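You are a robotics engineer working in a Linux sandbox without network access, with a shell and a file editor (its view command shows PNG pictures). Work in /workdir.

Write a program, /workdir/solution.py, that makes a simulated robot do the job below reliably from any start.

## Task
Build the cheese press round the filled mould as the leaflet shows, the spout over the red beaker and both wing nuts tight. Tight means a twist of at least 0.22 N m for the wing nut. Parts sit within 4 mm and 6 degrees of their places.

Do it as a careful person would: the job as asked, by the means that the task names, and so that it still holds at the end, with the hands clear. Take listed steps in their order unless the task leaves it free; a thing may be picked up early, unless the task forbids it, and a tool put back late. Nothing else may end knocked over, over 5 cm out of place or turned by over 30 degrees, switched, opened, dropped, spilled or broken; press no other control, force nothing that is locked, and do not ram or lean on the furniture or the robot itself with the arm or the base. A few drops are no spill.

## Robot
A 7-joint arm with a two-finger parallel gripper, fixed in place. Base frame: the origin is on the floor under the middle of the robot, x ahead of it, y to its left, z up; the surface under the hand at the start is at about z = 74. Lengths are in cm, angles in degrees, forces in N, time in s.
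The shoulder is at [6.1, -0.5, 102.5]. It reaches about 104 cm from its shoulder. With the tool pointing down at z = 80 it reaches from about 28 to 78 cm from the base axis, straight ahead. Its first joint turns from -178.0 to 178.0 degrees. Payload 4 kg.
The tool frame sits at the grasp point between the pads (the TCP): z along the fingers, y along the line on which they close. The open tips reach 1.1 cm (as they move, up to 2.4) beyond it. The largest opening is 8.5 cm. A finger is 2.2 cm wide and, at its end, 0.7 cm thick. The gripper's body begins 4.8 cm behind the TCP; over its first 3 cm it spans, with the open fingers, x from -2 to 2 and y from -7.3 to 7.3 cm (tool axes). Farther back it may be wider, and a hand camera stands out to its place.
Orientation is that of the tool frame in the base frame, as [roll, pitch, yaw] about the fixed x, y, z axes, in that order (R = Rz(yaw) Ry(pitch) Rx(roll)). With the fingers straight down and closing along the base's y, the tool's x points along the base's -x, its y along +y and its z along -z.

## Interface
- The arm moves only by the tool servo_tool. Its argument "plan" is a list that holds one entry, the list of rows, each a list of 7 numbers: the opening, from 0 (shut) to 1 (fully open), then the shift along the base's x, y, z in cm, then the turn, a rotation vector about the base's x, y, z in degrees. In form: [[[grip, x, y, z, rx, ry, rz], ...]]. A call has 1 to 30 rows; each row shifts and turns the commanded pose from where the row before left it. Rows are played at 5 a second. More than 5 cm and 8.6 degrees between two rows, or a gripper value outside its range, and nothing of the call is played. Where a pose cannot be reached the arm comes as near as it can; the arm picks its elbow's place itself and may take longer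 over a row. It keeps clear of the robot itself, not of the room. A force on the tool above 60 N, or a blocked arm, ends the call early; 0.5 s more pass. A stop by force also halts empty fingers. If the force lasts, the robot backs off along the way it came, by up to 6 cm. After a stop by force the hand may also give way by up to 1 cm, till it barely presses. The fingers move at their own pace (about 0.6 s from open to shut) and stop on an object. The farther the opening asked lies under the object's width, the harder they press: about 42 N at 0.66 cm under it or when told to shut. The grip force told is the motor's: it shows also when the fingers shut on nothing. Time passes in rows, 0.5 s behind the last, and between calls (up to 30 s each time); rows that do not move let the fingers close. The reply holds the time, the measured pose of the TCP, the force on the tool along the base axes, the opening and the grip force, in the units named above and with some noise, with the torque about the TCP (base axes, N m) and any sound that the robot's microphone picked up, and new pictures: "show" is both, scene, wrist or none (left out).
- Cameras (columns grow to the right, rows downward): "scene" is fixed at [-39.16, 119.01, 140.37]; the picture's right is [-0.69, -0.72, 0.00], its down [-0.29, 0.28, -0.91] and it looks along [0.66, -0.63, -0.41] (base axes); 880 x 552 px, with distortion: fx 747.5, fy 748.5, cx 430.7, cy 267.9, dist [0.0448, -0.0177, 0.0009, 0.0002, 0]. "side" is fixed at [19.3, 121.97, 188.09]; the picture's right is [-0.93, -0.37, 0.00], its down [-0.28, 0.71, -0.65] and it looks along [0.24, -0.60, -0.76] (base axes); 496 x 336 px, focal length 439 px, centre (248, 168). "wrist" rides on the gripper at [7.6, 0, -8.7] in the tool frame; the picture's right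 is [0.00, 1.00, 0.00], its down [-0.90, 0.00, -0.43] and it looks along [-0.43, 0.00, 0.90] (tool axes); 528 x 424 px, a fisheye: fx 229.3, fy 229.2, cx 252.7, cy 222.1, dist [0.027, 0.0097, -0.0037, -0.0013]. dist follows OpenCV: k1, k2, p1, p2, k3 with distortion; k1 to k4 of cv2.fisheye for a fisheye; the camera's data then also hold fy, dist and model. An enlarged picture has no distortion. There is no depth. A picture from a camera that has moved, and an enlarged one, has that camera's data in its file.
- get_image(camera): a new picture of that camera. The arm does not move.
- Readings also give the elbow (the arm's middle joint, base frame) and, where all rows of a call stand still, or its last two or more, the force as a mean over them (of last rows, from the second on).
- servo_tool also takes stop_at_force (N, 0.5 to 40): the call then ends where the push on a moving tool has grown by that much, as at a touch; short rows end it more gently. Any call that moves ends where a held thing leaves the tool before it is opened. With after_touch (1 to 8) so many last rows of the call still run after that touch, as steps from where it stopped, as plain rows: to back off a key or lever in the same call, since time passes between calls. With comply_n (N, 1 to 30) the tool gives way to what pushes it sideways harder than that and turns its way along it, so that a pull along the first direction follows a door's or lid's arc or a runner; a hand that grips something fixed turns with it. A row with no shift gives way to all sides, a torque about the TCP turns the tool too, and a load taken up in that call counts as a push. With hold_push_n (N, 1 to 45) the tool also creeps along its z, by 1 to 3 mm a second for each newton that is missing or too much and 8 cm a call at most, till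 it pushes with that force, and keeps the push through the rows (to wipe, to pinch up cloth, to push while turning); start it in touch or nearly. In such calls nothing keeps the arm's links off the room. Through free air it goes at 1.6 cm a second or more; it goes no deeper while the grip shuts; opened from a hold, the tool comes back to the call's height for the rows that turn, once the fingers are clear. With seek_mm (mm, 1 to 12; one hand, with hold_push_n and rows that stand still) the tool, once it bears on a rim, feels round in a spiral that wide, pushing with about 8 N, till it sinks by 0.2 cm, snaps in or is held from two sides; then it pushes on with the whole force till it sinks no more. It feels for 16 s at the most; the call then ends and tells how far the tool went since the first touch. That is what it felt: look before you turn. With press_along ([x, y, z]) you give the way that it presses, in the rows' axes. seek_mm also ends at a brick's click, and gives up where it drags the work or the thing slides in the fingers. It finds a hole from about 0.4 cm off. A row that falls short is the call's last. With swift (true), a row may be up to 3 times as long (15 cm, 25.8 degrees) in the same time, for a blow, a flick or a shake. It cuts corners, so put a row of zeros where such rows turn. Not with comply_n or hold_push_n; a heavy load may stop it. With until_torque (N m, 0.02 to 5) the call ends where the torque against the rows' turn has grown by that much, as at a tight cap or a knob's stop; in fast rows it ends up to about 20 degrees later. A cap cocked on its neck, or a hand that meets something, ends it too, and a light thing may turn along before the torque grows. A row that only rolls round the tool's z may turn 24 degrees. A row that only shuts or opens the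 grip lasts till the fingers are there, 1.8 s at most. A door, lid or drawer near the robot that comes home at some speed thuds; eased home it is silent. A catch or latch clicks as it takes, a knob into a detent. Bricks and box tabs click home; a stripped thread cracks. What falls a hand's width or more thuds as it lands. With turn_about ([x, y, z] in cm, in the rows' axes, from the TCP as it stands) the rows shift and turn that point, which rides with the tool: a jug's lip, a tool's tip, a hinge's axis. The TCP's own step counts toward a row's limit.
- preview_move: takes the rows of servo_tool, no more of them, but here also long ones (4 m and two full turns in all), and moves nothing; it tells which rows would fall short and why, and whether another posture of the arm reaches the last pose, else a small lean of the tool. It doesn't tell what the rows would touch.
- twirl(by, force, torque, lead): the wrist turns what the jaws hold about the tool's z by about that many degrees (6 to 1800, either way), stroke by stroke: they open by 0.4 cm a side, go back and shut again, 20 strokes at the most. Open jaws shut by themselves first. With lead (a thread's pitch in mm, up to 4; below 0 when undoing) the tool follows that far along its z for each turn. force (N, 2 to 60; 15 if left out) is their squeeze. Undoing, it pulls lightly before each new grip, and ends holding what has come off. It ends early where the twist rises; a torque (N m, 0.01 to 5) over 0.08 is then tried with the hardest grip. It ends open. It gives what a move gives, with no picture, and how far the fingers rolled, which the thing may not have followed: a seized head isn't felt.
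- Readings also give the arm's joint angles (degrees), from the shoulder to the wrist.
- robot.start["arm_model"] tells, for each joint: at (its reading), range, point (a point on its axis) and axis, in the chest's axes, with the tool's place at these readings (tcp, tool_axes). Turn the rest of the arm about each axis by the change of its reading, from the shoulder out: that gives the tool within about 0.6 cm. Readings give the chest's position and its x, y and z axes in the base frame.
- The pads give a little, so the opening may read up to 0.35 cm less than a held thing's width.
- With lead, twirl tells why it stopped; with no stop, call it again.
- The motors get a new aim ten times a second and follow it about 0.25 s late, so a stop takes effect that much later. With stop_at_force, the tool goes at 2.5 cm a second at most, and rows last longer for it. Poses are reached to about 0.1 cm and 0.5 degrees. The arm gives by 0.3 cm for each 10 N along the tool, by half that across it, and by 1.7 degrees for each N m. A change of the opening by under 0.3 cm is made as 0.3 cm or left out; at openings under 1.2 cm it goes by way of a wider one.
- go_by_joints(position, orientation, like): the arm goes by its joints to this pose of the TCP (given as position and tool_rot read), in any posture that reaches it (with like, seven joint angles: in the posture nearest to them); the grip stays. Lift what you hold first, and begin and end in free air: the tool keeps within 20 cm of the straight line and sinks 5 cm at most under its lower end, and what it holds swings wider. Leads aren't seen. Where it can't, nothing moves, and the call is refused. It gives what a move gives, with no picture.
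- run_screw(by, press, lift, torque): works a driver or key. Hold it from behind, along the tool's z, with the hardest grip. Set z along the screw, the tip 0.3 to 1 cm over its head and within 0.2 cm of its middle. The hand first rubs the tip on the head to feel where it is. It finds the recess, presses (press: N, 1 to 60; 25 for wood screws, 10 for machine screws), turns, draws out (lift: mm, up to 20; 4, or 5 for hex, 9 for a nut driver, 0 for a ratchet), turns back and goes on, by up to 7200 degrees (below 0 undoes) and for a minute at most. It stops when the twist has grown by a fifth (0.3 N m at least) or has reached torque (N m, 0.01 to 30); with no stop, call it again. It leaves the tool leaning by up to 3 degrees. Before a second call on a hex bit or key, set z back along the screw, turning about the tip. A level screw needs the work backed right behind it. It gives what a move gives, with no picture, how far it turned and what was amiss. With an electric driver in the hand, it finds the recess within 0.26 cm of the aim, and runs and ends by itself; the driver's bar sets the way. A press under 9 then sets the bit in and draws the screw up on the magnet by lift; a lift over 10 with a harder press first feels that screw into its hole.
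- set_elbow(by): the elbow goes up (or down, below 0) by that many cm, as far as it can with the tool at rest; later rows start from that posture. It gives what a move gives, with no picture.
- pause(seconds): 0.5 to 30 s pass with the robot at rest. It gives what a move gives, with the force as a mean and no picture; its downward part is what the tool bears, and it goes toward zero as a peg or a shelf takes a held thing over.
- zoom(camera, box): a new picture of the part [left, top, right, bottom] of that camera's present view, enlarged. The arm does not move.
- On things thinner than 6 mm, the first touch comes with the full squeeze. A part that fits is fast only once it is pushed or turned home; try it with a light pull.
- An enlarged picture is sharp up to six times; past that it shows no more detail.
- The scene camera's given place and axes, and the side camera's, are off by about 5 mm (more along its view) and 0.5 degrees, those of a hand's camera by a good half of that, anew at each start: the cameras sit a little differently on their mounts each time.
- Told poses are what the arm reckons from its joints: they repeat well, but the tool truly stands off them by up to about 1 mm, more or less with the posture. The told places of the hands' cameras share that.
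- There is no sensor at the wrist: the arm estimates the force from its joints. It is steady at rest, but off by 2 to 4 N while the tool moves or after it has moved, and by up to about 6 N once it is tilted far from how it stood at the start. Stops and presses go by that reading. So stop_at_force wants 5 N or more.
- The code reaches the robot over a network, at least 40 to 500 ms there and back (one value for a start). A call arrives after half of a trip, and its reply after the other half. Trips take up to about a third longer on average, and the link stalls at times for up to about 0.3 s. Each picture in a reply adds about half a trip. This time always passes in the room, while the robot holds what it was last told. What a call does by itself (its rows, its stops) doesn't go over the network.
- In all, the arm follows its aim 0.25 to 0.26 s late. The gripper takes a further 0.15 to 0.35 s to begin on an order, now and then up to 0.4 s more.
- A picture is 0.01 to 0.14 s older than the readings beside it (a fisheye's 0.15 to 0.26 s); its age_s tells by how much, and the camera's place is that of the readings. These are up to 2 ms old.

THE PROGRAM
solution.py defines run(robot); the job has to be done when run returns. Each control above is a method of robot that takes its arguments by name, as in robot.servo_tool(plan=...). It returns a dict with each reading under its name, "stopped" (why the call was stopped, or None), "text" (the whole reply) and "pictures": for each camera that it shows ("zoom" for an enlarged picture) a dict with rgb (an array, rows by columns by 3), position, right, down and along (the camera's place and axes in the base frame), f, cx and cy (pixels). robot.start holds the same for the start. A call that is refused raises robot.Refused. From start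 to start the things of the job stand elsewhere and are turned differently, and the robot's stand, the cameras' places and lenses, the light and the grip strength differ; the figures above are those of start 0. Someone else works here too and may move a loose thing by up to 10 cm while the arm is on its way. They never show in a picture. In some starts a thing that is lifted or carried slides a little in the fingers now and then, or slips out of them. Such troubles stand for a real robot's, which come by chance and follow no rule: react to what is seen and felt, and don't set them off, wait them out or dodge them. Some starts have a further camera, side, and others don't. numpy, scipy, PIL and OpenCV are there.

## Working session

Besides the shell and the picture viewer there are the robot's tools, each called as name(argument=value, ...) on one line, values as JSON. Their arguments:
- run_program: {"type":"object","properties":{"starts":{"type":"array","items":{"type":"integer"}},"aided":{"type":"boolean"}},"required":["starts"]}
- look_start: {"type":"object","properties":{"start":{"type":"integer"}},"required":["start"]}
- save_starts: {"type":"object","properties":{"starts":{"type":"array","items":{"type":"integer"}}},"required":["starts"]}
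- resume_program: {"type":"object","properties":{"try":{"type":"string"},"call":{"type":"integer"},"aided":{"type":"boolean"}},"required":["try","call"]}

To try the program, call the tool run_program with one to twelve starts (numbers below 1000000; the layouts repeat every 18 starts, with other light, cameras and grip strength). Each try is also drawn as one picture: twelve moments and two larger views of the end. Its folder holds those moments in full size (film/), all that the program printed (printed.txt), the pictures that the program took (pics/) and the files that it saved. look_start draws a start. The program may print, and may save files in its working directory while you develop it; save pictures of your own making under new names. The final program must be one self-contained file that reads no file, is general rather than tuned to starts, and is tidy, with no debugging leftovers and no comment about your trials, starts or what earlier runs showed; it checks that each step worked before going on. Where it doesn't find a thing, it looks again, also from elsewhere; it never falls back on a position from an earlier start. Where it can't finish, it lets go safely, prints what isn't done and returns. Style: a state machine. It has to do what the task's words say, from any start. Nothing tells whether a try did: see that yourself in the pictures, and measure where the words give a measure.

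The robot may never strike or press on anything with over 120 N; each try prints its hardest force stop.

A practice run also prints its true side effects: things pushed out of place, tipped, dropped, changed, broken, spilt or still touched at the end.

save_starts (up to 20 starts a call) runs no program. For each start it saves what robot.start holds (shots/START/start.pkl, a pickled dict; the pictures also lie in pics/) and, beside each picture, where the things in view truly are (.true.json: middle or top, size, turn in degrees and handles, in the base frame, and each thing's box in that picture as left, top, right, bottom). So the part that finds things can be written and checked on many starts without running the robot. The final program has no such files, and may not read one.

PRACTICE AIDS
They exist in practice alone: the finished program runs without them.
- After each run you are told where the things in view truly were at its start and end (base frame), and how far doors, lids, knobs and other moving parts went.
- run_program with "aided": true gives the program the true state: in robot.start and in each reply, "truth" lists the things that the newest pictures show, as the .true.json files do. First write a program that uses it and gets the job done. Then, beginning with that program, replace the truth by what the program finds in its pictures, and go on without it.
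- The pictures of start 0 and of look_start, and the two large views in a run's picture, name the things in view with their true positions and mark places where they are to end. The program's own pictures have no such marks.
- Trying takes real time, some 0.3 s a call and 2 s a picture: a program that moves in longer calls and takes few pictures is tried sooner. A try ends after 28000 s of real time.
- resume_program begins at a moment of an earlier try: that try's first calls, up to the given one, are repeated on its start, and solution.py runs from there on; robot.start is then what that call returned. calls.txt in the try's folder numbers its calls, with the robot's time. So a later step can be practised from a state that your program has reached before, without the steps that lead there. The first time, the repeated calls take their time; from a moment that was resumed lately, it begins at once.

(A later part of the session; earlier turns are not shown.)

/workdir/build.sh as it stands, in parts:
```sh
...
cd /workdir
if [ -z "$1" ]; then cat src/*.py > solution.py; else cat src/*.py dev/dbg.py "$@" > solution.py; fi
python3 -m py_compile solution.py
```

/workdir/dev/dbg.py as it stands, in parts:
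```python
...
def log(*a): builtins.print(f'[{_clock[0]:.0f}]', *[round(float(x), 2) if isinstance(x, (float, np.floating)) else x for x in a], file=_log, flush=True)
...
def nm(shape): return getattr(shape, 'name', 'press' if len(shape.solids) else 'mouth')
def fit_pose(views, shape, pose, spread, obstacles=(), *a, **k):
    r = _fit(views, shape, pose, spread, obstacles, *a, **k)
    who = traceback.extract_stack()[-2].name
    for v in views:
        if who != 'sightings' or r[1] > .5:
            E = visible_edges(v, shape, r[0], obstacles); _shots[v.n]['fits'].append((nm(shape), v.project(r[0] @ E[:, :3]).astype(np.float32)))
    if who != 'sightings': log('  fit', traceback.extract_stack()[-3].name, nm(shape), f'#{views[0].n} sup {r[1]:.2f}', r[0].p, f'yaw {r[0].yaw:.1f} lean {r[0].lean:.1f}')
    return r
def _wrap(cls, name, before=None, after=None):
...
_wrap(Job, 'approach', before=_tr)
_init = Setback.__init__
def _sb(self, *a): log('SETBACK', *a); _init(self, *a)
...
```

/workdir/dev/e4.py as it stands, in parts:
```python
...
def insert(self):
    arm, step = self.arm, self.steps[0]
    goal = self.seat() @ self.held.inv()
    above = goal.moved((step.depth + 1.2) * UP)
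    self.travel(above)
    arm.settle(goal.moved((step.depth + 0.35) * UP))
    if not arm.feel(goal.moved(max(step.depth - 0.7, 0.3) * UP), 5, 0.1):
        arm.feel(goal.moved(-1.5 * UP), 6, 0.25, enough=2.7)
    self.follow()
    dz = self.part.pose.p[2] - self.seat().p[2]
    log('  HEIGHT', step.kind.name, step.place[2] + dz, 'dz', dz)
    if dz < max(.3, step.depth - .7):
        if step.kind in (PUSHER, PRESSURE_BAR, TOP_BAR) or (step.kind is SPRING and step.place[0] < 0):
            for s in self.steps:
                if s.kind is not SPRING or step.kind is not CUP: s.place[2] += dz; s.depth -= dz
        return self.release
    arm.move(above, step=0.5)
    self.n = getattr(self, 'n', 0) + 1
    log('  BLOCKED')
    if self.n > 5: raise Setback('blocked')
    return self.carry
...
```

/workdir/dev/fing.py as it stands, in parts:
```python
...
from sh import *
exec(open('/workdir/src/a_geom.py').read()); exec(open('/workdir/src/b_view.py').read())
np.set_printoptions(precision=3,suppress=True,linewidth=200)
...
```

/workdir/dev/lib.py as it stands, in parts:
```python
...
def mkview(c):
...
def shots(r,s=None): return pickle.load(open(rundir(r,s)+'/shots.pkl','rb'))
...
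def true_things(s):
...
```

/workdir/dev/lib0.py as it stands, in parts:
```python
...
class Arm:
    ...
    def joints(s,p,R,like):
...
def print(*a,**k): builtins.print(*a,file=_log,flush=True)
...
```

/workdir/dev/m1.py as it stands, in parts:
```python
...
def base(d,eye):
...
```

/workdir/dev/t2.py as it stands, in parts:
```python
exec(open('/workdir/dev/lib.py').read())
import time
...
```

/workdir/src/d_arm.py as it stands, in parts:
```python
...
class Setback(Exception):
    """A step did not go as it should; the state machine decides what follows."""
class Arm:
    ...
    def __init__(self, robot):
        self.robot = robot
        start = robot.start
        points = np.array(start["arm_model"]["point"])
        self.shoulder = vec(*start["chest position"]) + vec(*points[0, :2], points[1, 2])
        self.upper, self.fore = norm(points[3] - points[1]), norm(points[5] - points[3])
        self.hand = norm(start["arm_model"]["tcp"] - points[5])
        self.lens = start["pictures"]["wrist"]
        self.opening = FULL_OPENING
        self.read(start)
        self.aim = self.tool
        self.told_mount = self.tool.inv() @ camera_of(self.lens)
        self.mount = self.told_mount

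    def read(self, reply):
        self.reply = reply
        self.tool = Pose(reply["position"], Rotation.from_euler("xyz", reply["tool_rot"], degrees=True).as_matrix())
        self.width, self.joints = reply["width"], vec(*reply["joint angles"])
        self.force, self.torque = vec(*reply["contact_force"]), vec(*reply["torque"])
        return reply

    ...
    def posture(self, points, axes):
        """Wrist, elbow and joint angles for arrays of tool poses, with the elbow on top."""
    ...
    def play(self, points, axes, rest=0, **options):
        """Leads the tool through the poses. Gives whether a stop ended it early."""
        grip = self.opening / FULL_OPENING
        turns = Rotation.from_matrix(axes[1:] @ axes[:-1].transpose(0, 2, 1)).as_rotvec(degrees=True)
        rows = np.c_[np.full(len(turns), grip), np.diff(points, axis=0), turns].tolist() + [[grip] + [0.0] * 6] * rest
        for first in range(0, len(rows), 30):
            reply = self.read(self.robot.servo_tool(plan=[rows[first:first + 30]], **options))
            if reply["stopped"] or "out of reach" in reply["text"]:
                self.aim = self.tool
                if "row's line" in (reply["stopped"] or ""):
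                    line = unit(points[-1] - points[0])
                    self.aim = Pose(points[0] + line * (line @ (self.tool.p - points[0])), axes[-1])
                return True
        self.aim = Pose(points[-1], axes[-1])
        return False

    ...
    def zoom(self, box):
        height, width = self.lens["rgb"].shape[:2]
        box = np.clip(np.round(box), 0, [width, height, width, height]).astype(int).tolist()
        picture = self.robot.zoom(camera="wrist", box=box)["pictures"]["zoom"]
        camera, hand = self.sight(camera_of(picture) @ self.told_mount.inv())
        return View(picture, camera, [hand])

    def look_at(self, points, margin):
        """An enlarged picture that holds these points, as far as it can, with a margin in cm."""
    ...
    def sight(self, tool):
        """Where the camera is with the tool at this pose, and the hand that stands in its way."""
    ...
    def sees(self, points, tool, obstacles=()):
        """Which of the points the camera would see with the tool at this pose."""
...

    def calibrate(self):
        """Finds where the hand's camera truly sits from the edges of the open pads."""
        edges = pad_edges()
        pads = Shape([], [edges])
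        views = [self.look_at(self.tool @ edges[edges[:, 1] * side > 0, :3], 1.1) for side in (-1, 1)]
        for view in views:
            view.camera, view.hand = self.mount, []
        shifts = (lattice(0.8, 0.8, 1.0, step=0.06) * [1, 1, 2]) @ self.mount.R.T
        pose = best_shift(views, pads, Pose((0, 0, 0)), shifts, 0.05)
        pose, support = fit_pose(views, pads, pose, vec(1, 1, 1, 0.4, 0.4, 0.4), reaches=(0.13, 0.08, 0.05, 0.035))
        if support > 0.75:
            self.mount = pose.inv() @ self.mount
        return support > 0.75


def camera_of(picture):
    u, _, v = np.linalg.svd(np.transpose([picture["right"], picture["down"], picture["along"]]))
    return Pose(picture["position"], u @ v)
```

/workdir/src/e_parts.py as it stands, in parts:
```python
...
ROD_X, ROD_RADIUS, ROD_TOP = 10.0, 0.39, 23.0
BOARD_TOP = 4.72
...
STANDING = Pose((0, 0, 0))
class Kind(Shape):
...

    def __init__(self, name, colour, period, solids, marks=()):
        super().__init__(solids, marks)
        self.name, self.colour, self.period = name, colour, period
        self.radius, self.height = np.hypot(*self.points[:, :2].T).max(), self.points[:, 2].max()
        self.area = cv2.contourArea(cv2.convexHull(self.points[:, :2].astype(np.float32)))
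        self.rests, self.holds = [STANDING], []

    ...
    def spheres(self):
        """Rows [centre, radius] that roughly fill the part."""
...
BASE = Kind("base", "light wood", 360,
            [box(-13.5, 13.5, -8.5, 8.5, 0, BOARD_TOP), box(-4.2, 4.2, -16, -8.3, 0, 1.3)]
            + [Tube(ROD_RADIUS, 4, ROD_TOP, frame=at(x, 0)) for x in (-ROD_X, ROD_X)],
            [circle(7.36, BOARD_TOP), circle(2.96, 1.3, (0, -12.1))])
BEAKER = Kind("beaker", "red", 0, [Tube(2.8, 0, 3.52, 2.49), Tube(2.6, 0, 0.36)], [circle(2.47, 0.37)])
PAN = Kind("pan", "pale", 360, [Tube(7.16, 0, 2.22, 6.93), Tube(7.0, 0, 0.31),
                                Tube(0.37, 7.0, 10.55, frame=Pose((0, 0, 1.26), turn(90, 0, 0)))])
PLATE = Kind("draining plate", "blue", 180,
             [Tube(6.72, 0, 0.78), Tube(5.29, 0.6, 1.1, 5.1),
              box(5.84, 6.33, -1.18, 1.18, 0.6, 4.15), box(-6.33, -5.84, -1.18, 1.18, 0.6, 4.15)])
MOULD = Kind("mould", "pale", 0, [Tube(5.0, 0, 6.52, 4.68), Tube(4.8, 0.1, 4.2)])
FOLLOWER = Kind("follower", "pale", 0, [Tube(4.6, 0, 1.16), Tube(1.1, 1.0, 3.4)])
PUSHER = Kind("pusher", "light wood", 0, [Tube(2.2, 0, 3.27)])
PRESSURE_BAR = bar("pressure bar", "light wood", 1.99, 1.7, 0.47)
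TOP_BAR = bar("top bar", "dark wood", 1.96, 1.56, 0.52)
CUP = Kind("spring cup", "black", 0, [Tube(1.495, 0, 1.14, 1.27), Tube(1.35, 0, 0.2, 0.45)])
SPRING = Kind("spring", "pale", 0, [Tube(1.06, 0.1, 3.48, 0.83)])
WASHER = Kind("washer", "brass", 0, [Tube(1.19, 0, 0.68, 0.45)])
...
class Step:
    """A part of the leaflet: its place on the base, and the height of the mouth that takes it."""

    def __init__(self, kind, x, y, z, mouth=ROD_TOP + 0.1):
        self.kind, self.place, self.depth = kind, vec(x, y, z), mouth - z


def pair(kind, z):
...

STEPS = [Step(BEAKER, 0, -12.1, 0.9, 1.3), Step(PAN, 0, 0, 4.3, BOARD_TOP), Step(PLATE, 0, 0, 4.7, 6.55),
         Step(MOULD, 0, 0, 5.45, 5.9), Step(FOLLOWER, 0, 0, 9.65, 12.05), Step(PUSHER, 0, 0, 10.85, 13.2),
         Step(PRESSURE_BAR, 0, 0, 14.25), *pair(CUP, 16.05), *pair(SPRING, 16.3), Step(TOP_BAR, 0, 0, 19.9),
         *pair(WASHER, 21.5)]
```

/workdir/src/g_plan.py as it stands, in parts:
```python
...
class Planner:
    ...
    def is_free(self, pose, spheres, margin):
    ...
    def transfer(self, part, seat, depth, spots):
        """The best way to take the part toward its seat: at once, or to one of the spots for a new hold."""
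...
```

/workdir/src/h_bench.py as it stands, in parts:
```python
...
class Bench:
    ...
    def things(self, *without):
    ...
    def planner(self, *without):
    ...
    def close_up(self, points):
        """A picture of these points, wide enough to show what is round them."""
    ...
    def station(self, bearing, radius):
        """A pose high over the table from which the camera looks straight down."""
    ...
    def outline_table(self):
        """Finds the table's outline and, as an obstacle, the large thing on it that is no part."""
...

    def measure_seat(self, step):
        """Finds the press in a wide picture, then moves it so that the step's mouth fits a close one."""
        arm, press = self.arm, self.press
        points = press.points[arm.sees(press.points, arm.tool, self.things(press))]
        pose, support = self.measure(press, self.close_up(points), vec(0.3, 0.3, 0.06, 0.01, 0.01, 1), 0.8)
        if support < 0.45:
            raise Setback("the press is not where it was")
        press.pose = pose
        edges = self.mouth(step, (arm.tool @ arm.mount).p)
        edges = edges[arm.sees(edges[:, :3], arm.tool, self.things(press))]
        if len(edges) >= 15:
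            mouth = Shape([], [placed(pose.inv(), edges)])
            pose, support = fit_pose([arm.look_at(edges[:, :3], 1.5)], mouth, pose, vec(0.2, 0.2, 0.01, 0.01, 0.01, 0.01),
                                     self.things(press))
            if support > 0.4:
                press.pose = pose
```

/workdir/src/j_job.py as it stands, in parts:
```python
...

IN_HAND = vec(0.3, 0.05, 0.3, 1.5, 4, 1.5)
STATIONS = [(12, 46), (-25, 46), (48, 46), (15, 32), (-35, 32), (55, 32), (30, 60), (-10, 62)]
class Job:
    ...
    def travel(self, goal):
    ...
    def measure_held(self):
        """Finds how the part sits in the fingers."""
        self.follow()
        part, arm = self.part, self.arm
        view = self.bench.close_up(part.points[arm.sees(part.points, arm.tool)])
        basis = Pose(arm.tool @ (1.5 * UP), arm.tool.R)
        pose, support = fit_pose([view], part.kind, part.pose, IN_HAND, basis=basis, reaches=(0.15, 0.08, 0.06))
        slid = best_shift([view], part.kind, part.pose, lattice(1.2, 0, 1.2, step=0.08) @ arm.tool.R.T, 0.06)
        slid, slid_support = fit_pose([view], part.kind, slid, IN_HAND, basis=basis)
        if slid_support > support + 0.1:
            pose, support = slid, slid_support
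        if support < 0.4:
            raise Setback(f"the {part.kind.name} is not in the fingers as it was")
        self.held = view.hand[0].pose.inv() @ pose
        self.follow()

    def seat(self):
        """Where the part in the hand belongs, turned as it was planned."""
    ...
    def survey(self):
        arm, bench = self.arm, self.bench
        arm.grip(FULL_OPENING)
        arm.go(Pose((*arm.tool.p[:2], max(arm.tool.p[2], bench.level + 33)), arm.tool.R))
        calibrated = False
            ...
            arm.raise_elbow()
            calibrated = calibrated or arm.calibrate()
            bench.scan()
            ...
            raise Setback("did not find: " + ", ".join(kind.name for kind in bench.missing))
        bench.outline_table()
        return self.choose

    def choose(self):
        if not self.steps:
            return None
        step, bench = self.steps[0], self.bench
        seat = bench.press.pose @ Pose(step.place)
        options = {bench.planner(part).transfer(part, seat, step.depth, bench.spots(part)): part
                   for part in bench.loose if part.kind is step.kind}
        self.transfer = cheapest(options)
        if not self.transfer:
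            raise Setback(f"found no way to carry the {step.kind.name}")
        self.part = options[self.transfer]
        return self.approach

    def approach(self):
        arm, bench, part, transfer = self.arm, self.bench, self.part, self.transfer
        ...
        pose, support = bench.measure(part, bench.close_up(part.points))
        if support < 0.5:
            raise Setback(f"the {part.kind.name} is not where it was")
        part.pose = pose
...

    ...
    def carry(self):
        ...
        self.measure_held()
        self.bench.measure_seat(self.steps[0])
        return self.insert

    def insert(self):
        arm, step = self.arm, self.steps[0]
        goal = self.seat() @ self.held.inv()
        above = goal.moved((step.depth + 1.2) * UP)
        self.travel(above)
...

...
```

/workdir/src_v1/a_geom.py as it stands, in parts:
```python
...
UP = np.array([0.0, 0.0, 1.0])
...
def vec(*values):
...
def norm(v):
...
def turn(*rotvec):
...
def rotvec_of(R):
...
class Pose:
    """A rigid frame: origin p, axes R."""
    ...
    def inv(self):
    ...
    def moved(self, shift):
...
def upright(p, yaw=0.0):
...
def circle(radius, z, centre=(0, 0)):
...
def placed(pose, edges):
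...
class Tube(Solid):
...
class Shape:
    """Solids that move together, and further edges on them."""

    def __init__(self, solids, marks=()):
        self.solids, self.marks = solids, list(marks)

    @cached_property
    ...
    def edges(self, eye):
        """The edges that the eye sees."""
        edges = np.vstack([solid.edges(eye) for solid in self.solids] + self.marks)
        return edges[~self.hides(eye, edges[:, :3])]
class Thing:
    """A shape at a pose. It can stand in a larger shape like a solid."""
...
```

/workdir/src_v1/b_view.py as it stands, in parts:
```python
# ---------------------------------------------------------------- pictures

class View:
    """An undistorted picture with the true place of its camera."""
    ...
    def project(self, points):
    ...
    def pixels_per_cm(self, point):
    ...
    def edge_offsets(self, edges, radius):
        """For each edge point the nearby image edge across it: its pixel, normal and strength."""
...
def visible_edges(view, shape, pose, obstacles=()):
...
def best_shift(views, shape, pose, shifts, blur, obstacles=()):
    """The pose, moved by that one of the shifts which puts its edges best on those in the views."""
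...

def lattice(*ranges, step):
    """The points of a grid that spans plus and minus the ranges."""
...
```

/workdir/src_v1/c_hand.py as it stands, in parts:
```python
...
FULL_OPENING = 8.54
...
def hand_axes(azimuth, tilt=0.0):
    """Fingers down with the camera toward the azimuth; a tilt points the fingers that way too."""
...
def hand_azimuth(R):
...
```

```bash
cd /workdir; sed -n '/== beaker/,$p' runs/010_start13/log.txt | grep -v "fit g " | cut -c1-130 | grep -v "fit approach" | head -120; for s in 2 4 7; do echo "--- $s"; grep -v "^  File\|^    \|^$" runs/010_start$s/log.txt | tail -9 | cut -c1-200; done
```

```text
[43] == beaker cost 0.1 tilt 26 az 48->13 [-0.34  0.    3.38]
[62]   feel short 0.0 off mm [-0.03  0.12  0.54] F [-0.1  0.1  0.6]
[64]   grip 4.6 5.61 38.0
[65]     held d [ 0.05  0.   -0.  ] [ 0.26  0.05 -0.82]
[72]     held d [ 0.07 -0.01 -0.01] [ 0.25 -0.11 -1.47]
[72]   fit measure_seat press #43 sup 0.82 [64.34 14.55 74.07] yaw -91.8 lean 0.0
[72]   fit carry mouth #44 sup 0.73 [64.29 14.58 74.07] yaw -91.8 lean 0.0
[80]   feel short 0.0 off mm [ 0.31  0.06 -0.13] F [-0.8  1.4 -1.6]
[81]   feel short 1.61 off mm [ 0.41  0.46 16.07] F [-0.9  0.7 -0.9]
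[81]   HEIGHT beaker 1.01 dz 0.11
[84]   fit release beaker #45 sup 0.93 [52.17 14.84 75.  ] yaw 13.1 lean 0.0
[84] == pan cost 0.6 tilt 18 az 51->58 [-3.13 -6.33  3.36]
[98]   feel short 0.0 off mm [ 0.6   0.43 -0.62] F [-2.6  0.1  0.8]
[99]   grip -0.7 0.4 39.8
[101]     held d [ 0.16 -0.07 -0.11] [ 0.39 -1.31 -0.1 ]
[107]     held d [-0.01 -0.09  0.03] [ 0.02 -0.39 -1.03]
[107]   fit measure_seat press #49 sup 0.95 [64.4  14.58 74.11] yaw -91.8 lean 0.0
[107]   fit carry mouth #50 sup 1.00 [64.44 14.6  74.11] yaw -91.8 lean 0.0
[115]   feel short 0.0 off mm [-0.08  0.69 -0.81] F [-0.9  0.3 -0.4]
[116]   feel short 1.38 off mm [ 0.12  0.49 13.79] F [-0.7 -0.1  1.4]
[116]   HEIGHT pan 4.22 dz -0.08
[119]   fit release pan #51 sup 0.82 [64.52 14.61 78.38] yaw -91.8 lean 0.1
[119] == draining plate cost 3.9 tilt -22 az -71->88 [5.66 0.   4.25]
[133]   feel short 0.0 off mm [-0.55 -0.16 -0.1 ] F [-1.6 -0.9  0.9]
[135]   grip 1.4 2.39 40.5
[136]     held d [-0.03 -0.08  0.08] [-0.57  0.02 -0.12]
[144]     held d [ 0.   -0.08  0.05] [-0.58 -0.35 -0.17]
[144]   fit measure_seat press #55 sup 0.67 [64.46 14.7  74.15] yaw -91.7 lean 0.0
[144]   fit carry mouth #56 sup 0.60 [64.47 14.73 74.15] yaw -91.7 lean 0.0
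[153]   feel short 0.0 off mm [ 0.21 -0.26 -0.41] F [ 0.   1.2 -0.4]
[156]   feel short 1.44 off mm [ 0.51 -0.16 14.39] F [-1.   0.6  0.5]
[156]   HEIGHT draining plate 4.65 dz -0.05
[158]   fit release draining plate #57 sup 0.60 [64.67 14.8  78.83] yaw -91.7 lean 0.2
[158] == mould cost 0.0 tilt 2 az 59->28 [4.85 0.04 7.02]
[172]   feel short 0.0 off mm [-0.78 -0.07 -0.19] F [-1.8 -0.4  1.4]
[173]   grip -0.7 0.4 40.7
[175]     held d [ 0.07 -0.06 -0.01] [-0.06 -0.17 -0.  ]
[180]     held d [ 0.09 -0.13  0.01] [-0.49 -0.16  0.01]
[180]   fit measure_seat press #61 sup 0.89 [64.51 14.51 74.1 ] yaw -91.4 lean 0.0
[180]   fit carry mouth #62 sup 0.61 [64.51 14.62 74.1 ] yaw -91.4 lean 0.0
[188]   feel short 0.0 off mm [-0.77 -0.21 -0.34] F [ 0.   0.6 -2.7]
[190]   feel short 1.41 off mm [-0.87  0.59 14.06] F [-0.9 -0.4 -1.5]
[190]   HEIGHT mould 5.39 dz -0.06
[193]   fit release mould #63 sup 0.90 [64.54 14.45 79.48] yaw 118.2 lean 0.2
[193] == follower cost 0.0 tilt 18 az -28->14 [-0.39  0.    4.15]
[207]   feel short 0.0 off mm [ 0.57 -0.43 -0.1 ] F [-1.3  1.3  1. ]
[209]   grip 1.2 2.16 37.9
[211]     held d [-0.03 -0.23 -0.09] [-3.3  -0.29 -0.77]
[218]     held d [-0.02 -0.33 -0.1 ] [-4.59 -0.12 -1.4 ]
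[218]   fit measure_seat press #67 sup 0.91 [64.4  14.41 74.12] yaw -91.6 lean 0.0
[218]   fit carry mouth #68 sup 0.84 [64.43 14.4  74.11] yaw -91.6 lean 0.0
[227]   feel short 0.0 off mm [-0.58  0.44  0.88] F [-0.9  0.3  0.1]
[229]   feel short 1.81 off mm [ 0.02  0.74 18.08] F [-1.9  1.   0.9]
[229]   HEIGHT follower 9.96 dz 0.31
[232]   fit release follower #69 sup 0.55 [64.87 14.06 83.87] yaw 13.6 lean 0.3
[232] == pusher cost 0.0 tilt 18 az 17->13 [-0.29  0.    3.35]
[243]   feel short 0.0 off mm [-0.08  0.41 -1.07] F [-1.6  1.1  1.1]
[245]   grip 3.4 4.37 38.6
[247]     held d [-0.02 -0.09  0.02] [-1.61  0.46 -0.43]
[251]     held d [ 0.06 -0.19 -0.02] [-2.96 -0.82 -1.18]
[251]   fit measure_seat press #73 sup 0.80 [64.4  14.31 74.1 ] yaw -91.8 lean 0.0
[251]   fit carry mouth #74 sup 0.83 [64.45 14.33 74.08] yaw -91.8 lean 0.0
[260]   feel short 0.0 off mm [0.28 0.12 0.36] F [-1.2  0.4  0.3]
[263]   feel short 1.56 off mm [ 0.18  1.02 15.56] F [-1.6  2.   2.1]
[263]   HEIGHT pusher 10.91 dz 0.06
[266]   fit release pusher #75 sup 0.97 [64.46 14.16 84.81] yaw 13.1 lean 0.1
[266] == pressure bar cost 2.4 tilt 10 az 1->88 [-2.24  0.    3.13]
[278]   feel short 0.0 off mm [ 0.13  0.13 -0.14] F [-0.9  0.4  0.1]
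[279]   grip 3.0 3.99 38.8
[281]     held d [-0.12 -0.02  0.17] [-0.08  1.07 -0.24]
[288]     held d [-0.13 -0.02  0.19] [-0.18  1.2  -0.23]
[288]   fit measure_seat press #79 sup 0.71 [64.43 14.62 74.12] yaw -91.7 lean 0.0
[288]   fit carry mouth #80 sup 0.92 [64.43 14.61 74.12] yaw -91.7 lean 0.0
[295]   feel short 0.0 off mm [ 0.06 -0.09  0.68] F [-1.9  0.   1.9]
[304]   feel short 1.19 off mm [-0.14  0.21 11.92] F [-2.2  0.5  1.2]
[304]   HEIGHT pressure bar 14.01 dz -0.3
[308]   fit release pressure bar #81 sup 0.90 [64.51 14.58 88.26] yaw 88.2 lean 0.0
[308] == spring cup cost 0.1 tilt 26 az 0->28 [-0.6  0.   2.8]
[322]   feel short 0.0 off mm [ 0.08 -0.29 -0.03] F [-0.8  1.1 -0.5]
[323]   grip 2.0 2.96 35.7
[325]     held d [-0.03 -0.05  0.02] [-1.1  -1.03 -0.89]
[331]     held d [-0.   -0.06 -0.  ] [-1.31 -1.29 -1.57]
[331]   fit measure_seat press #85 sup 0.77 [64.42 14.54 74.11] yaw -91.7 lean 0.0
[331]   fit carry mouth #86 sup 0.88 [64.39 14.49 74.11] yaw -91.7 lean 0.0
[342]   feel short 0.64 off mm [0.84 0.27 6.36] F [-2.1  1.   0.2]
[342]   HEIGHT spring cup 23.04 dz 7.24
[344]   BLOCKED
[346]     held d [ 0.01 -0.06 -0.01] [-1.18 -1.45 -1.81]
[346]   fit measure_seat press #88 sup 0.76 [64.45 14.49 74.15] yaw -91.6 lean 0.0
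[346]   fit carry mouth #89 sup 0.92 [64.4  14.48 74.15] yaw -91.6 lean 0.0
[356]   feel short 0.0 off mm [-0.69  1.32  1.29] F [-0.8  4.9  1.7]
[362]   feel short 5.4 off mm [-0.79  1.22 54.04] F [-1.2  3.2 -0.2]
[362]   HEIGHT spring cup 19.71 dz 3.9
[366]   fit release spring cup #90 sup 0.98 [64.67 24.59 90.  ] yaw 28.3 lean 0.0
[366] == spring cup cost 1.7 tilt 18 az -75->-2 [-0.44  0.    2.78]
[377]   feel short 0.0 off mm [ 0.11 -0.7   0.39] F [-0.1  1.3 -0.3]
[379]   grip 2.0 2.92 43.4
[381]     held d [-0.14 -0.06 -0.01] [-1.29  1.26 -0.58]
[385]     held d [-0.04 -0.22 -0.01] [-4.51 -0.74 -1.85]
[385]   fit measure_seat press #94 sup 0.69 [64.48 14.44 74.15] yaw -91.2 lean 0.0
[385]   fit carry mouth #95 sup 0.54 [64.58 14.45 74.15] yaw -91.2 lean 0.0
[396]   feel short 0.64 off mm [0.17 0.08 6.38] F [-0.5  0.7  0.8]
[396]   HEIGHT spring cup 23.04 dz 7.23
[397]   BLOCKED
[400]     held d [ 0.18 -0.48  0.1 ] [-9.26 -6.4  -3.81]
[400]   fit measure_seat press #97 sup 0.67 [64.48 14.32 74.21] yaw -91.1 lean 0.0
[400]   fit carry mouth #98 sup 0.54 [64.54 14.3  74.21] yaw -91.1 lean 0.0
[410]   feel short 0.58 off mm [0.21 0.07 5.78] F [0.1 1.1 1.2]
[410]   HEIGHT spring cup 22.98 dz 7.17
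[412]   BLOCKED
[414]     held d [ 0.06 -0.69  0.25] [-9.35 -7.03 -3.94]
[414]   fit measure_seat press #100 sup 0.62 [64.42 14.41 74.18] yaw -91.5 lean 0.0
[414]   fit carry mouth #101 sup 0.96 [64.28 14.52 74.19] yaw -91.5 lean 0.0
[425]   feel short 0.0 off mm [-0.77  0.34  3.71] F [-2.5  0.8  4.1]
[428]   feel short 8.45 off mm [-0.57  0.24 84.46] F [-0.8  0.8 -0.4]
[428]   HEIGHT spring cup 22.75 dz 6.94
[429]   BLOCKED
[432]     held d [ 0.06 -0.91  0.37] [-9.5  -9.2  -4.16]
[432]   fit measure_seat press #103 sup 0.65 [64.39 14.41 74.16] yaw -91.6 lean 0.0
[432]   fit carry mouth #104 sup 1.00 [64.29 14.51 74.17] yaw -91.6 lean 0.0
--- 2
[162]   feel short 1.41 off mm [ 0.2   0.24 14.11] F [-1.7  2.8 -0.8]
[162]   HEIGHT mould 5.37 dz -0.08
[164]   fit release mould #55 sup 0.90 [68.75 15.48 79.43] yaw 111.7 lean 0.1
[164] == follower cost 0.2 tilt 26 az -16->37 [-0.57  0.    4.16]
[170]   fit approach follower #56 sup 0.40 [ 88.14 -12.44  74.01] yaw -9.5 lean 0.0
[170] SETBACK the follower is not where it was
[170] Traceback (most recent call last):
<run_path>.Setback: the follower is not where it was
[170] cpu 16.17
--- 4
[225]   grip 3.0 4.01 22.4
[226]   fit g pressure bar #69 sup 1.00 [55.93  6.68 78.09] yaw 0.7 lean 0.6
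[226]   fit g pressure bar #69 sup 1.00 [55.93  6.68 78.09] yaw 0.7 lean 0.6
[226]     held d [ 0.32  0.01 -0.11] [ 0.04 -0.44  0.17]
[232]   STOP None ['out of reach, approached as far as the arm can: row 15 (row 15: joint 6, 7 at its end (1 is at the shoulder); short by 3.1 cm and 7.0 degrees)'] [ -23.6   76.2 -128.7   89.1 -105.2
[232] SETBACK the arm was stopped on its way: out of reach
[232] Traceback (most recent call last):
<run_path>.Setback: the arm was stopped on its way: out of reach
[232] cpu 20.22
--- 7
[208]   feel short 1.59 off mm [ 0.06  0.19 15.91] F [ 2.2 -1.3 -3. ]
[208]   HEIGHT mould 5.54 dz 0.09
[212]   fit release mould #55 sup 0.89 [66.05 19.25 79.46] yaw 118.5 lean 0.5
[212] == follower cost 0.0 tilt 18 az -15->13 [-0.39  0.    4.15]
[220]   fit approach follower #56 sup 0.37 [ 71.4  -25.09  74.  ] yaw -12.0 lean 0.0
[220] SETBACK the follower is not where it was
[220] Traceback (most recent call last):
<run_path>.Setback: the follower is not where it was
[220] cpu 14.31
```

```bash
cd /workdir; python3 dev/show.py 10 4 0.72 13:66,69,72,84,86,93,95,96 2:56 7:56 13:78,80; grep -a "STOP" runs/010_start4/log.txt | cut -c150-; tail -8 runs/010_start4/calls.txt | cut -c1-250
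```

```text
 7.0 degrees)'] [ -23.6   76.2 -128.7   89.1 -105.2 -117.5  175.3]
177 219.4 s servo_tool
178 220.3 s servo_tool
179 221.3 s servo_tool
180 223.7 s servo_tool
181 224.8 s servo_tool
182 226.4 s servo_tool
183 226.4 s zoom
184 231.9 s servo_tool
```

View /workdir/v/a.png

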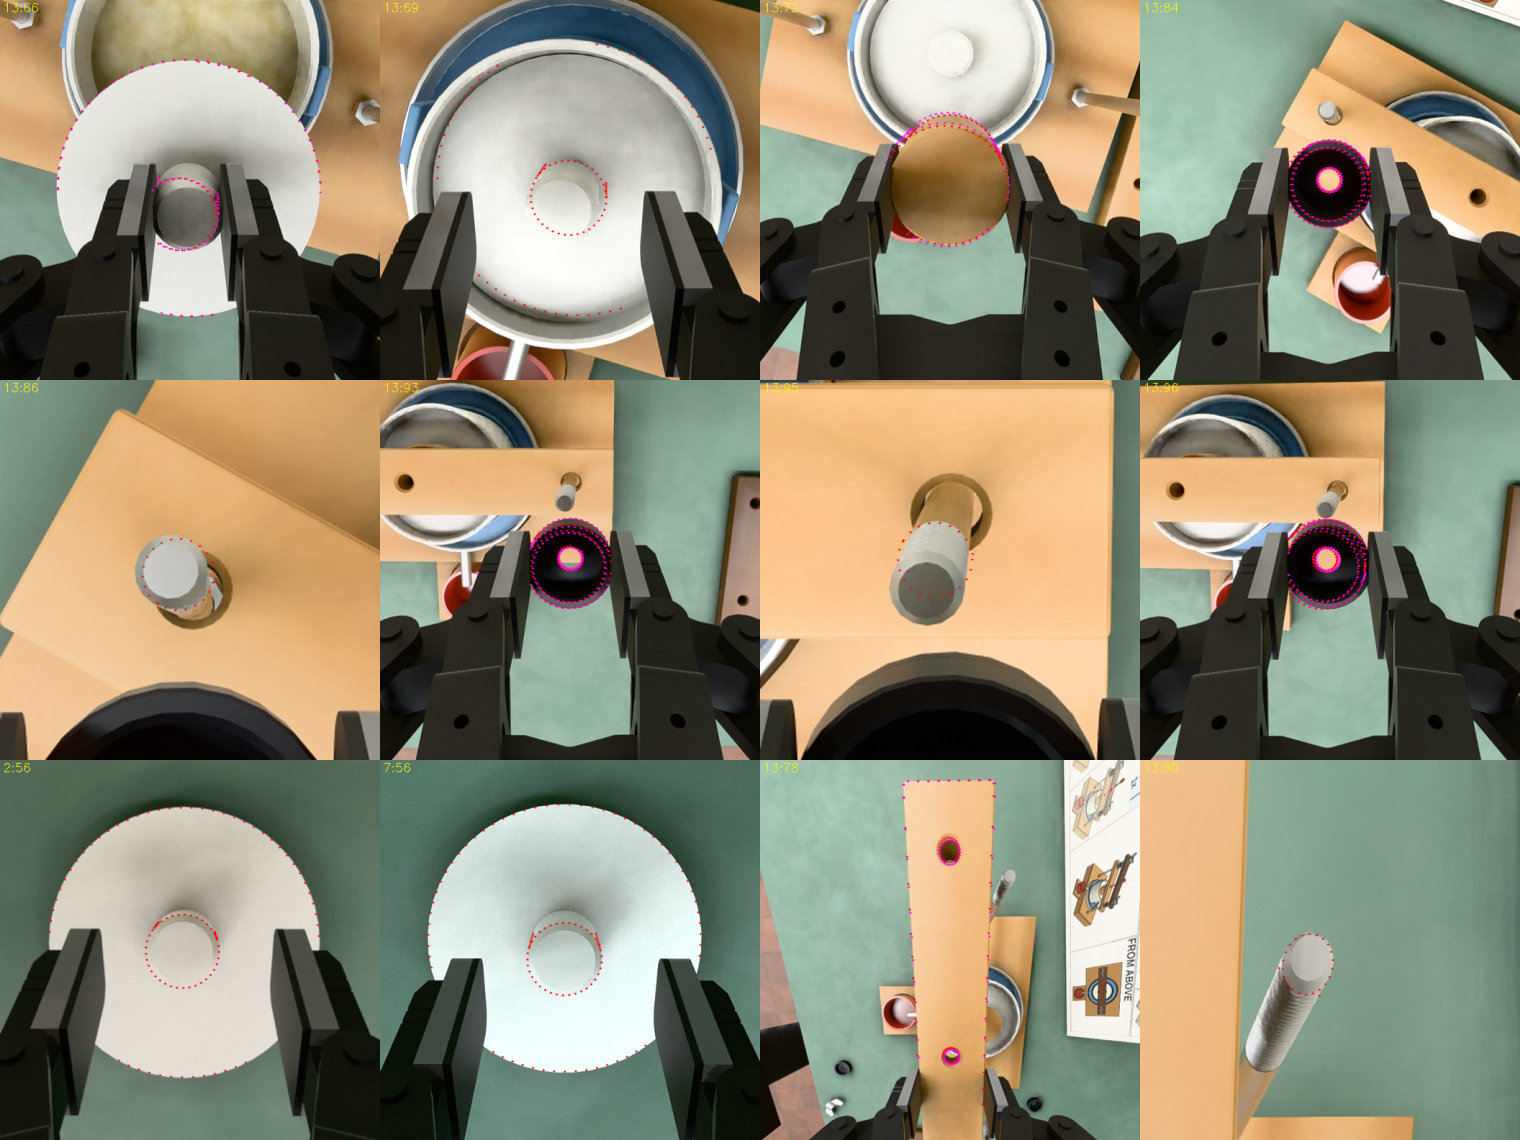

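```bash
cd /workdir; grep -a "calibrate" runs/010_start*/log.txt | cut -c1-140; cat > dev/t5.py <<'E'
exec(open('/workdir/dev/lib.py').read())
from scipy.optimize import least_squares
r,s=sys.argv[1:3]; S=shots(r,s); T=dict((k.name,p) for k,p in true_things(int(s)))
B=T['base']; names=[st.kind for st in STEPS]
idx=[i for i,c in enumerate(S) if any(f[0]=='press' for f in c['fits'])]
V=[];OB=[]
for i in idx:
    v=mkview(S[i]); n=sum('release' in c['who'] for c in S[:i]); 
    ob=[Thing(st.kind,B@Pose(st.place)) for st in STEPS[:n]]
    V.append(v); OB.append(ob); v.i=i; v.cam0=v.camera; v.tool=v.hand[0].pose
P=[]
for v,ob in zip(V,OB):
    p=best_shift([v],BASE,B,lattice(.6,.6,0,step=.1),.07,ob)
    p,su=fit_pose([v],BASE,p,vec(.3,.3,.3,.01,.01,1),ob); q,su2=fit_pose([v],BASE,p,vec(.5,.5,.5,1,1,1),ob)
    az=hand_azimuth(v.tool.R); print(v.i,f'az {az:.0f} tilt {np.degrees(np.arcsin(v.tool.R[2,0])):.0f} h {v.camera.p[2]-74:.0f} sup {su:.2f}',10*(p.p-B.p),f'{p.yaw:.2f} | free',10*(q.p-B.p),v.tool.R.T@rotvec_of(q.R@B.R.T),f'{su2:.2f}')
    P.append(q)
mount0=V[0].tool.inv()@V[0].camera
def setm(x):
    for v in V: v.camera=v.tool@Pose(x[:3],turn(*x[3:6]))@mount0
x=np.zeros(10)
def bp(x): return B.moved(x[6:9])@upright((0,0,0),x[9])
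M=[]
for v,ob,q in zip(V,OB,P):
    E=visible_edges(v,BASE,q,ob); px,n,st=v.edge_offsets(placed(q,E),2); k=st>6; M.append((E[k,:3],px[k],n[k]))
def res(x):
    setm(x); return np.concatenate([((v.project(bp(x)@E)-px)*n).sum(1) for v,(E,px,n) in zip(V,M)])
o=least_squares(res,x,loss='cauchy',f_scale=.5); print('mount',10*o.x[:3],o.x[3:6],'base',10*o.x[6:9],o.x[9],'med',np.median(abs(res(o.x))))
for v,ob in zip(V,OB):
    p,su=fit_pose([v],BASE,bp(o.x),vec(.3,.3,.01,.01,.01,1),ob); print(v.i,10*(p.p-bp(o.x).p)[:2],f'{p.yaw-bp(o.x).yaw:.2f}',end=' | ')
E
python3 dev/t5.py 10 13
```

```text
43 az 12 tilt 26 h 17 sup 0.81 [-0.06 -2.13  0.14] -91.91 | free [-0.23 -2.42  0.43] [-0.16 -0.21 -0.16] 0.81
49 az 58 tilt 19 h 20 sup 0.80 [ 0.49 -1.91  1.16] -91.79 | free [ 0.59 -1.92  1.05] [-0.    0.06 -0.22] 0.79
55 az 88 tilt -22 h 18 sup 0.48 [ 0.79 -0.73  0.96] -91.82 | free [ 0.72 -0.68  0.96] [-0.14 -0.17 -0.16] 0.51
61 az 29 tilt 3 h 26 sup 0.79 [ 0.88 -2.76 -0.14] -91.85 | free [ 1.07 -2.15 -0.31] [ 0.15  0.12 -0.19] 0.78
67 az 14 tilt 18 h 28 sup 0.77 [ 0.17 -2.31  1.  ] -91.81 | free [ 0.29 -2.44  0.93] [ 0.24  0.09 -0.17] 0.79
73 az 14 tilt 18 h 29 sup 0.82 [ 0.16 -2.29  1.07] -91.81 | free [ 0.28 -2.29  1.03] [ 0.06  0.05 -0.2 ] 0.81
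79 az 88 tilt 9 h 38 sup 0.56 [ 1.08 -0.96  0.03] -91.77 | free [ 1.1  -0.96  0.82] [-0.08  0.15 -0.19] 0.57
85 az 28 tilt 27 h 39 sup 0.88 [ 0.23 -2.79 -0.31] -91.73 | free [ 0.63 -2.41 -0.13] [ 0.18  0.17 -0.23] 0.86
88 az 27 tilt 28 h 39 sup 0.92 [ 0.44 -2.85 -0.26] -91.73 | free [ 0.8  -2.75 -0.21] [ 0.1   0.12 -0.31] 0.92
94 az -2 tilt 17 h 38 sup 0.84 [ 0.18 -2.33  0.93] -91.74 | free [ 0.21 -2.34  0.93] [ 0.07  0.01 -0.25] 0.85
97 az -2 tilt 19 h 38 sup 0.83 [ 0.13 -2.43  0.86] -91.72 | free [ 0.18 -2.37  0.83] [ 0.11 -0.01 -0.26] 0.83
100 az -2 tilt 24 h 38 sup 0.85 [-0.08 -2.44  0.84] -91.83 | free [ 0.18 -2.42  0.8 ] [ 0.09  0.06 -0.18] 0.85
103 az -2 tilt 25 h 38 sup 0.86 [-0.27 -2.61  0.76] -91.78 | free [-0.04 -2.57  0.71] [ 0.11  0.03 -0.21] 0.86
106 az -1 tilt 27 h 39 sup 0.84 [-0.27 -2.7   0.69] -91.79 | free [-0.09 -2.7   0.68] [ 0.11  0.03 -0.19] 0.85
mount [-0.27 -0.78  1.39] [ 0.02 -0.08  0.02] base [ 0.08 -1.43 -0.64] 0.2180295368403305 med 0.2755827220384565
43 [0.12 0.14] -0.06 | 49 [-0.08  0.06] -0.00 | 55 [-0.06 -0.11] -0.02 | 61 [ 0.12 -0.34] -0.01 | 67 [-0.02  0.09] -0.03 | 73 [-0.    0.02] -0.03 | 79 [-0.03 -0.02] -0.05 | 85 [-0.02  0.31] 0.02 | 88 [0.11 0.17] 0.04 | 94 [ 0.1  -0.02] 0.04 | 97 [ 0.11 -0.03] 0.06 | 100 [0.08 0.08] -0.04 | 103 [-0.06 -0.07] 0.00 | 106 [-0.06 -0.17] -0.01 | 
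```

```bash
cd /workdir; python3 - <<'E'
p='src/b_view.py'; s=open(p).read()
a=s.index('def fit_pose('); b=s.index('def lattice(')
s=s[:a]+'''def adjust(views, shape, posed, x, spread, obstacles, reaches):
    """Adjusts the numbers x till the shape's edges, at posed(x, view), lie on those in the views.

    spread holds how far each number is expected to be from 0, reaches how far, in cm, edges are
    sought in each round. Gives x and its support: the share of the edge points that found an edge."""
    def misses(y):
        return np.concatenate([((view.project(posed(y, view) @ points) - pixels) * normals).sum(1)
                               for view, points, pixels, normals in matches])

    support = 0.0
    for reach in reaches:
        matches, rows = [], [np.zeros((0, 3))]
        for view in views:
            edges = visible_edges(view, shape, posed(x, view), obstacles)
            if len(edges):
                seen = placed(posed(x, view), edges)
                scale = view.pixels_per_cm(seen[:, :3].mean(0))
                radius = np.clip(round(reach * scale), 2, 14)
                pixels, normals, strength = view.edge_offsets(seen, radius)
                matches.append((view, edges[:, :3], pixels, normals))
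                trust = 20 / len(edges) / (0.1 + (MODEL_ERROR * scale) ** 2)
                rows.append([(found, trust, radius / 4) for found in np.clip((strength - 2) / 6, 0, 1)])
        found, trust, tolerance = np.vstack(rows).T
        if len(found) < 15:
            return x, 0.0
        for _ in range(4):
            miss = misses(x)
            slope = np.transpose([(misses(x + step) - miss) * 1e3 for step in np.diag(spread) * 1e-3])
            weighted = slope.T * (found * trust / (1 + (miss / tolerance) ** 2))
            x = x - spread * np.linalg.solve(weighted @ slope + np.eye(len(x)), weighted @ miss + x / spread)
        support = float(np.mean((abs(misses(x)) < 2.6 * tolerance) & (found > 0.3)))
    return x, support


def fit_pose(views, shape, pose, spread, obstacles=(), expected=None, basis=None, reaches=FINE):
    """The pose near this one that suits the views best, and its support.

    spread tells how far it may be from the expected pose, along and about the axes of the basis."""
    expected = expected or pose
    basis = basis or Pose(expected.p)
    relative = basis.inv() @ expected
    change = basis.inv() @ pose @ relative.inv()

    def posed(x, _=None):
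        return basis @ nudge(x) @ relative

    best, support = adjust(views, shape, posed, np.r_[change.p, rotvec_of(change.R)], spread, obstacles, reaches)
    return posed(best), support


def nudge(x):
    return Pose(x[:3], turn(*x[3:6]))


'''+s[b:]
s=s.replace('class View:','MODEL_ERROR = 0.012\nFINE = (0.25, 0.15, 0.08, 0.06)\n\n\nclass View:')
s=s.replace('# ---------------------------------------------------------------- pictures\n\nMODEL','# ---------------------------------------------------------------- pictures\n\nMODEL')
open(p,'w').write(s)

p='src/a_geom.py'; s=open(p).read()
s=s.replace('''    """Solids that move together, and further edges on them."""

    def __init__(self, solids, marks=()):
        self.solids, self.marks = solids, list(marks)
''','''    """Solids that move together. Marks are further edges on them; faint solids show no clear edges."""

    def __init__(self, solids, marks=(), faint=()):
        self.solids, self.marks, self.clear = solids + list(faint), list(marks), solids
''').replace('''[solid.edges(eye) for solid in self.solids] + self.marks''','''[solid.edges(eye) for solid in self.clear] + self.marks''')
open(p,'w').write(s)

p='src/e_parts.py'; s=open(p).read()
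s=s.replace('solids, marks=()):\n        super().__init__(solids, marks)','solids, marks=(), faint=()):\n        super().__init__(solids, marks, faint)')
s=s.replace('[Tube(4.6, 0, 1.16), Tube(1.1, 1.0, 3.4)])','[Tube(4.6, 0, 1.16)], faint=[Tube(1.1, 1.0, 3.6)])')
s=s.replace('''            [circle(7.36, BOARD_TOP), circle(2.96, 1.3, (0, -12.1))])''','''            [circle(7.36, BOARD_TOP), circle(2.96, 1.3, (0, -12.1))]
            + [circle(0.31, ROD_TOP + 0.1, (x, 0)) for x in (-ROD_X, ROD_X)])''')
a=s.index('STEPS = ')
s=s[:a]+'''STEPS = [Step(BEAKER, 0, -12.1, 0.9, 1.3), Step(PAN, 0, 0, 4.3, BOARD_TOP), Step(PLATE, 0, 0, 4.7, 6.55),
         Step(MOULD, 0, 0, 5.4, 5.9), Step(FOLLOWER, 0, 0, 9.6, 12.05), Step(PUSHER, 0, 0, 10.8, 13.2),
         Step(PRESSURE_BAR, 0, 0, 14.2), *pair(CUP, 16.0), *pair(SPRING, 16.25), Step(TOP_BAR, 0, 0, 19.85),
         *pair(WASHER, 21.45)]


'''
open(p,'w').write(s)

p='src/d_arm.py'; s=open(p).read()
s=s.replace('''        self.opening = FULL_OPENING
        self.read(start)''','''        self.opening, self.offset = FULL_OPENING, Pose((0, 0, 0))
        self.read(start)''')
s=s.replace('''        self.tool = Pose(reply["position"], Rotation.from_euler("xyz", reply["tool_rot"], degrees=True).as_matrix())
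''','''        told = Pose(reply["position"], Rotation.from_euler("xyz", reply["tool_rot"], degrees=True).as_matrix())
        self.tool = told @ self.offset
''')
s=s.replace('''        rows = np.c_[np.full(len(turns), grip), np.diff(points, axis=0), turns].tolist() + [[grip] + [0.0] * 6] * rest
''','''        shifts = np.diff(points + axes @ self.offset.inv().p, axis=0)
        rows = np.c_[np.full(len(turns), grip), shifts, turns].tolist() + [[grip] + [0.0] * 6] * rest
''')
s=s.replace('self.sight(camera_of(picture) @ self.told_mount.inv())','self.sight(camera_of(picture) @ self.told_mount.inv() @ self.offset)')
s=s.replace('''    def calibrate(self):''','''    def calibrate_camera(self):''')
s=s.replace('''

def camera_of(''','''
    def calibrate_tool(self, views, shape, pose):
        """Finds how the hand stands off its told pose, from views of an upright shape. Gives the shape's pose."""
        def stood(x):
            return pose @ upright(x[6:9], x[9])

        def posed(x, view):
            tool = view.hand[0].pose
            return tool @ nudge(x).inv() @ tool.inv() @ stood(x)

        spread = vec(0.1, 0.1, 0.15, 0.2, 0.2, 0.2, 0.3, 0.3, 0.2, 1)
        best, support = adjust(views, shape, posed, np.zeros(10), spread, (), (0.5, 0.3, 0.15, 0.08, 0.06))
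        if support < 0.6:
            raise Setback("the pictures of the base do not agree")
        self.offset, self.aim, self.tool = (frame @ nudge(best) for frame in (self.offset, self.aim, self.tool))
        return stood(best)


def camera_of(''')
open(p,'w').write(s)

p='src/h_bench.py'; s=open(p).read()
a=s.index('    def measure_seat(')
s=s[:a]+'''    def measure_base(self, within=0.8):
        """Updates where the press stands from the edges of its base."""
        press = self.press
        others = self.things(press) + [Thing(part.kind, press.pose @ part.pose) for part in press.kind.solids[1:]]
        points = press.pose @ BASE.points
        view = self.close_up(points[self.arm.sees(points, self.arm.tool, others)])
        pose = best_shift([view], BASE, press.pose, lattice(within, within, 0, step=0.1), 0.07, others)
        pose, support = fit_pose([view], BASE, pose, vec(0.3, 0.3, 0.02, 0.01, 0.01, 1), others,
                                 expected=upright((*pose.p[:2], self.level), pose.yaw))
        if support < 0.35:
            raise Setback("the press is not where it was")
        press.pose = pose

    def measure_mouth(self, step):
        """How far the opening that takes the step's part stands off its place on the base."""
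        arm, others = self.arm, self.things(self.press)
        edges = self.mouth(step, (arm.tool @ arm.mount).p)
        edges = edges[arm.sees(edges[:, :3], arm.tool, others)]
        if len(edges) < 15:
            return np.zeros(3)
        view, mouth = arm.look_at(edges[:, :3], 1.5), Shape([], [edges])
        pose = best_shift([view], mouth, STANDING, lattice(step.play, step.play, 0, step=0.02), 0.03, others)
        pose, support = fit_pose([view], mouth, pose, vec(step.play, step.play, 0.01, 1e-4, 1e-4, 1e-4), others,
                                 expected=STANDING, reaches=(0.08, 0.06))
        return pose.p if support > 0.4 else np.zeros(3)


'''
open(p,'w').write(s)

p='src/e_parts.py'; s=open(p).read()
s=s.replace('''    """A part of the leaflet: its place on the base, and the height of the mouth that takes it."""

    def __init__(self, kind, x, y, z, mouth=ROD_TOP + 0.1):
        self.kind, self.place, self.depth = kind, vec(x, y, z), mouth - z
''','''    """A part of the leaflet: its place on the base, the height of the mouth that takes it, and how far
    that mouth may be from its own place."""

    def __init__(self, kind, x, y, z, mouth=ROD_TOP + 0.1, play=0.07):
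        self.kind, self.place, self.depth, self.play = kind, vec(x, y, z), mouth - z, play
''').replace('4.7, 6.55)','4.7, 6.55, 0.2)').replace('5.4, 5.9)','5.4, 5.9, 0.25)').replace('12.05)','12.05, 0.3)').replace('13.2),\n','13.2, 0.3),\n')
open(p,'w').write(s)

p='src/j_job.py'; s=open(p).read()
s=s.replace('IN_HAND = vec(0.3, 0.05, 0.3, 1.5, 4, 1.5)','IN_HAND = vec(0.3, 0.03, 0.3, 0.4, 1.5, 0.4)')
a=s.index('        basis = Pose(arm.tool @ (1.5'); b=s.index('        if slid_support >')
s=s[:a]+'''        prior = {"expected": arm.tool @ self.transfer.hold.tool.inv(), "basis": Pose(arm.tool @ (1.5 * UP), arm.tool.R)}
        pose, support = fit_pose([view], part.kind, part.pose, IN_HAND, reaches=FINE[1:], **prior)
        slid = best_shift([view], part.kind, part.pose, lattice(1.2, 0, 1.2, step=0.08) @ arm.tool.R.T, 0.06)
        slid, slid_support = fit_pose([view], part.kind, slid, IN_HAND * [2, 1, 2, 1, 3, 1], **prior)
'''+s[b:]
s=s.replace('arm.calibrate()','arm.calibrate_camera()')
s=s.replace('''        bench.outline_table()
        return self.choose
''','''        bench.outline_table()
        return self.calibrate

    def calibrate(self):
        """Looks at the base with the hand turned in several ways, to learn how the hand truly stands."""
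        arm, bench, views = self.arm, self.bench, []
        bearing = arm.bearing(bench.press.pose.p)
        radius = min(norm((bench.press.pose.p - arm.shoulder)[:2]) - 6, 54)
        for azimuth, tilt in ((0, 45), (-65, 30), (-120, 10), (0, 0), (65, 30), (120, 10)):
            tool = Pose(bench.station(bearing, radius).p - 4 * UP, hand_axes(bearing + azimuth, tilt))
            if bench.planner().is_free(tool, self.spheres(), 3):
                self.travel(tool)
                views.append(bench.close_up(bench.press.points))
        bench.press.pose = arm.calibrate_tool(views, BASE, bench.press.pose)
        bench.level = bench.press.pose.p[2]
        return self.choose
''')
s=s.replace('''        self.bench.measure_seat(self.steps[0])
''','''        self.bench.measure_base()
        self.shift = self.bench.measure_mouth(self.steps[0])
''')
s=s.replace('goal = self.seat() @ self.held.inv()\n        above','goal = self.seat().moved(self.shift) @ self.held.inv()\n        above')
s=s.replace('if support < 0.5:\n            raise Setback(f"the {part.kind.name} is not where','if support < 0.45:\n            raise Setback(f"the {part.kind.name} is not where')
open(p,'w').write(s)
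p='dev/e4.py'; s=open(p).read()
s=s.replace('goal = self.seat() @','goal = self.seat().moved(self.shift) @').replace("if step.kind in (PUSHER, PRESSURE_BAR, TOP_BAR) or (step.kind is SPRING and step.place[0] < 0):","if 0:").replace("dz < max(.3, step.depth - .7)","dz < (1.5 if step.kind in (SPRING,TOP_BAR,WASHER) else .3)")
open(p,'w').write(s)
p='dev/dbg.py'; s=open(p).read()
s=s.replace("_init = Setback","""_wrap(Arm, 'calibrate_tool', after=lambda s, r, v, *a: log('  offset', len(v), 10 * s.offset.p, rotvec_of(s.offset.R), 'base', r.p, r.yaw))
_wrap(Arm, 'go', after=lambda s, r, *a, **k: log('     q', s.joints.round().astype(int), s.posture(s.tool.p[None], s.tool.R[None])[2][0].round().astype(int), len(a)) if 'travel' in [f.name for f in traceback.extract_stack()[-4:]] else 0)
_init = Setback""")
s=s.replace("r[0].p, f'yaw {r[0].yaw:.1f} lean {r[0].lean:.1f}')","r[0].p, f'yaw {r[0].yaw:.2f} lean {r[0].lean:.1f}')").replace("if who != 'sightings': log('  fit', traceback.extract_stack()[-3].name,","if who != 'sightings': log('  fit', [f.name for f in traceback.extract_stack() if f.name not in ('g','measure')][-2],")
open(p,'w').write(s)
E
./build.sh dev/e4.py; sed -n '/def calibrate_camera/,/return support/p' src/d_arm.py
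```

```text
    def calibrate_camera(self):
        """Finds where the hand's camera truly sits from the edges of the open pads."""
        edges = pad_edges()
        pads = Shape([], [edges])
        views = [self.look_at(self.tool @ edges[edges[:, 1] * side > 0, :3], 1.1) for side in (-1, 1)]
        for view in views:
            view.camera, view.hand = self.mount, []
        shifts = (lattice(0.8, 0.8, 1.0, step=0.06) * [1, 1, 2]) @ self.mount.R.T
        pose = best_shift(views, pads, Pose((0, 0, 0)), shifts, 0.05)
        pose, support = fit_pose(views, pads, pose, vec(1, 1, 1, 0.4, 0.4, 0.4), reaches=(0.13, 0.08, 0.05, 0.035))
        if support > 0.75:
            self.mount = pose.inv() @ self.mount
        return support > 0.75
```

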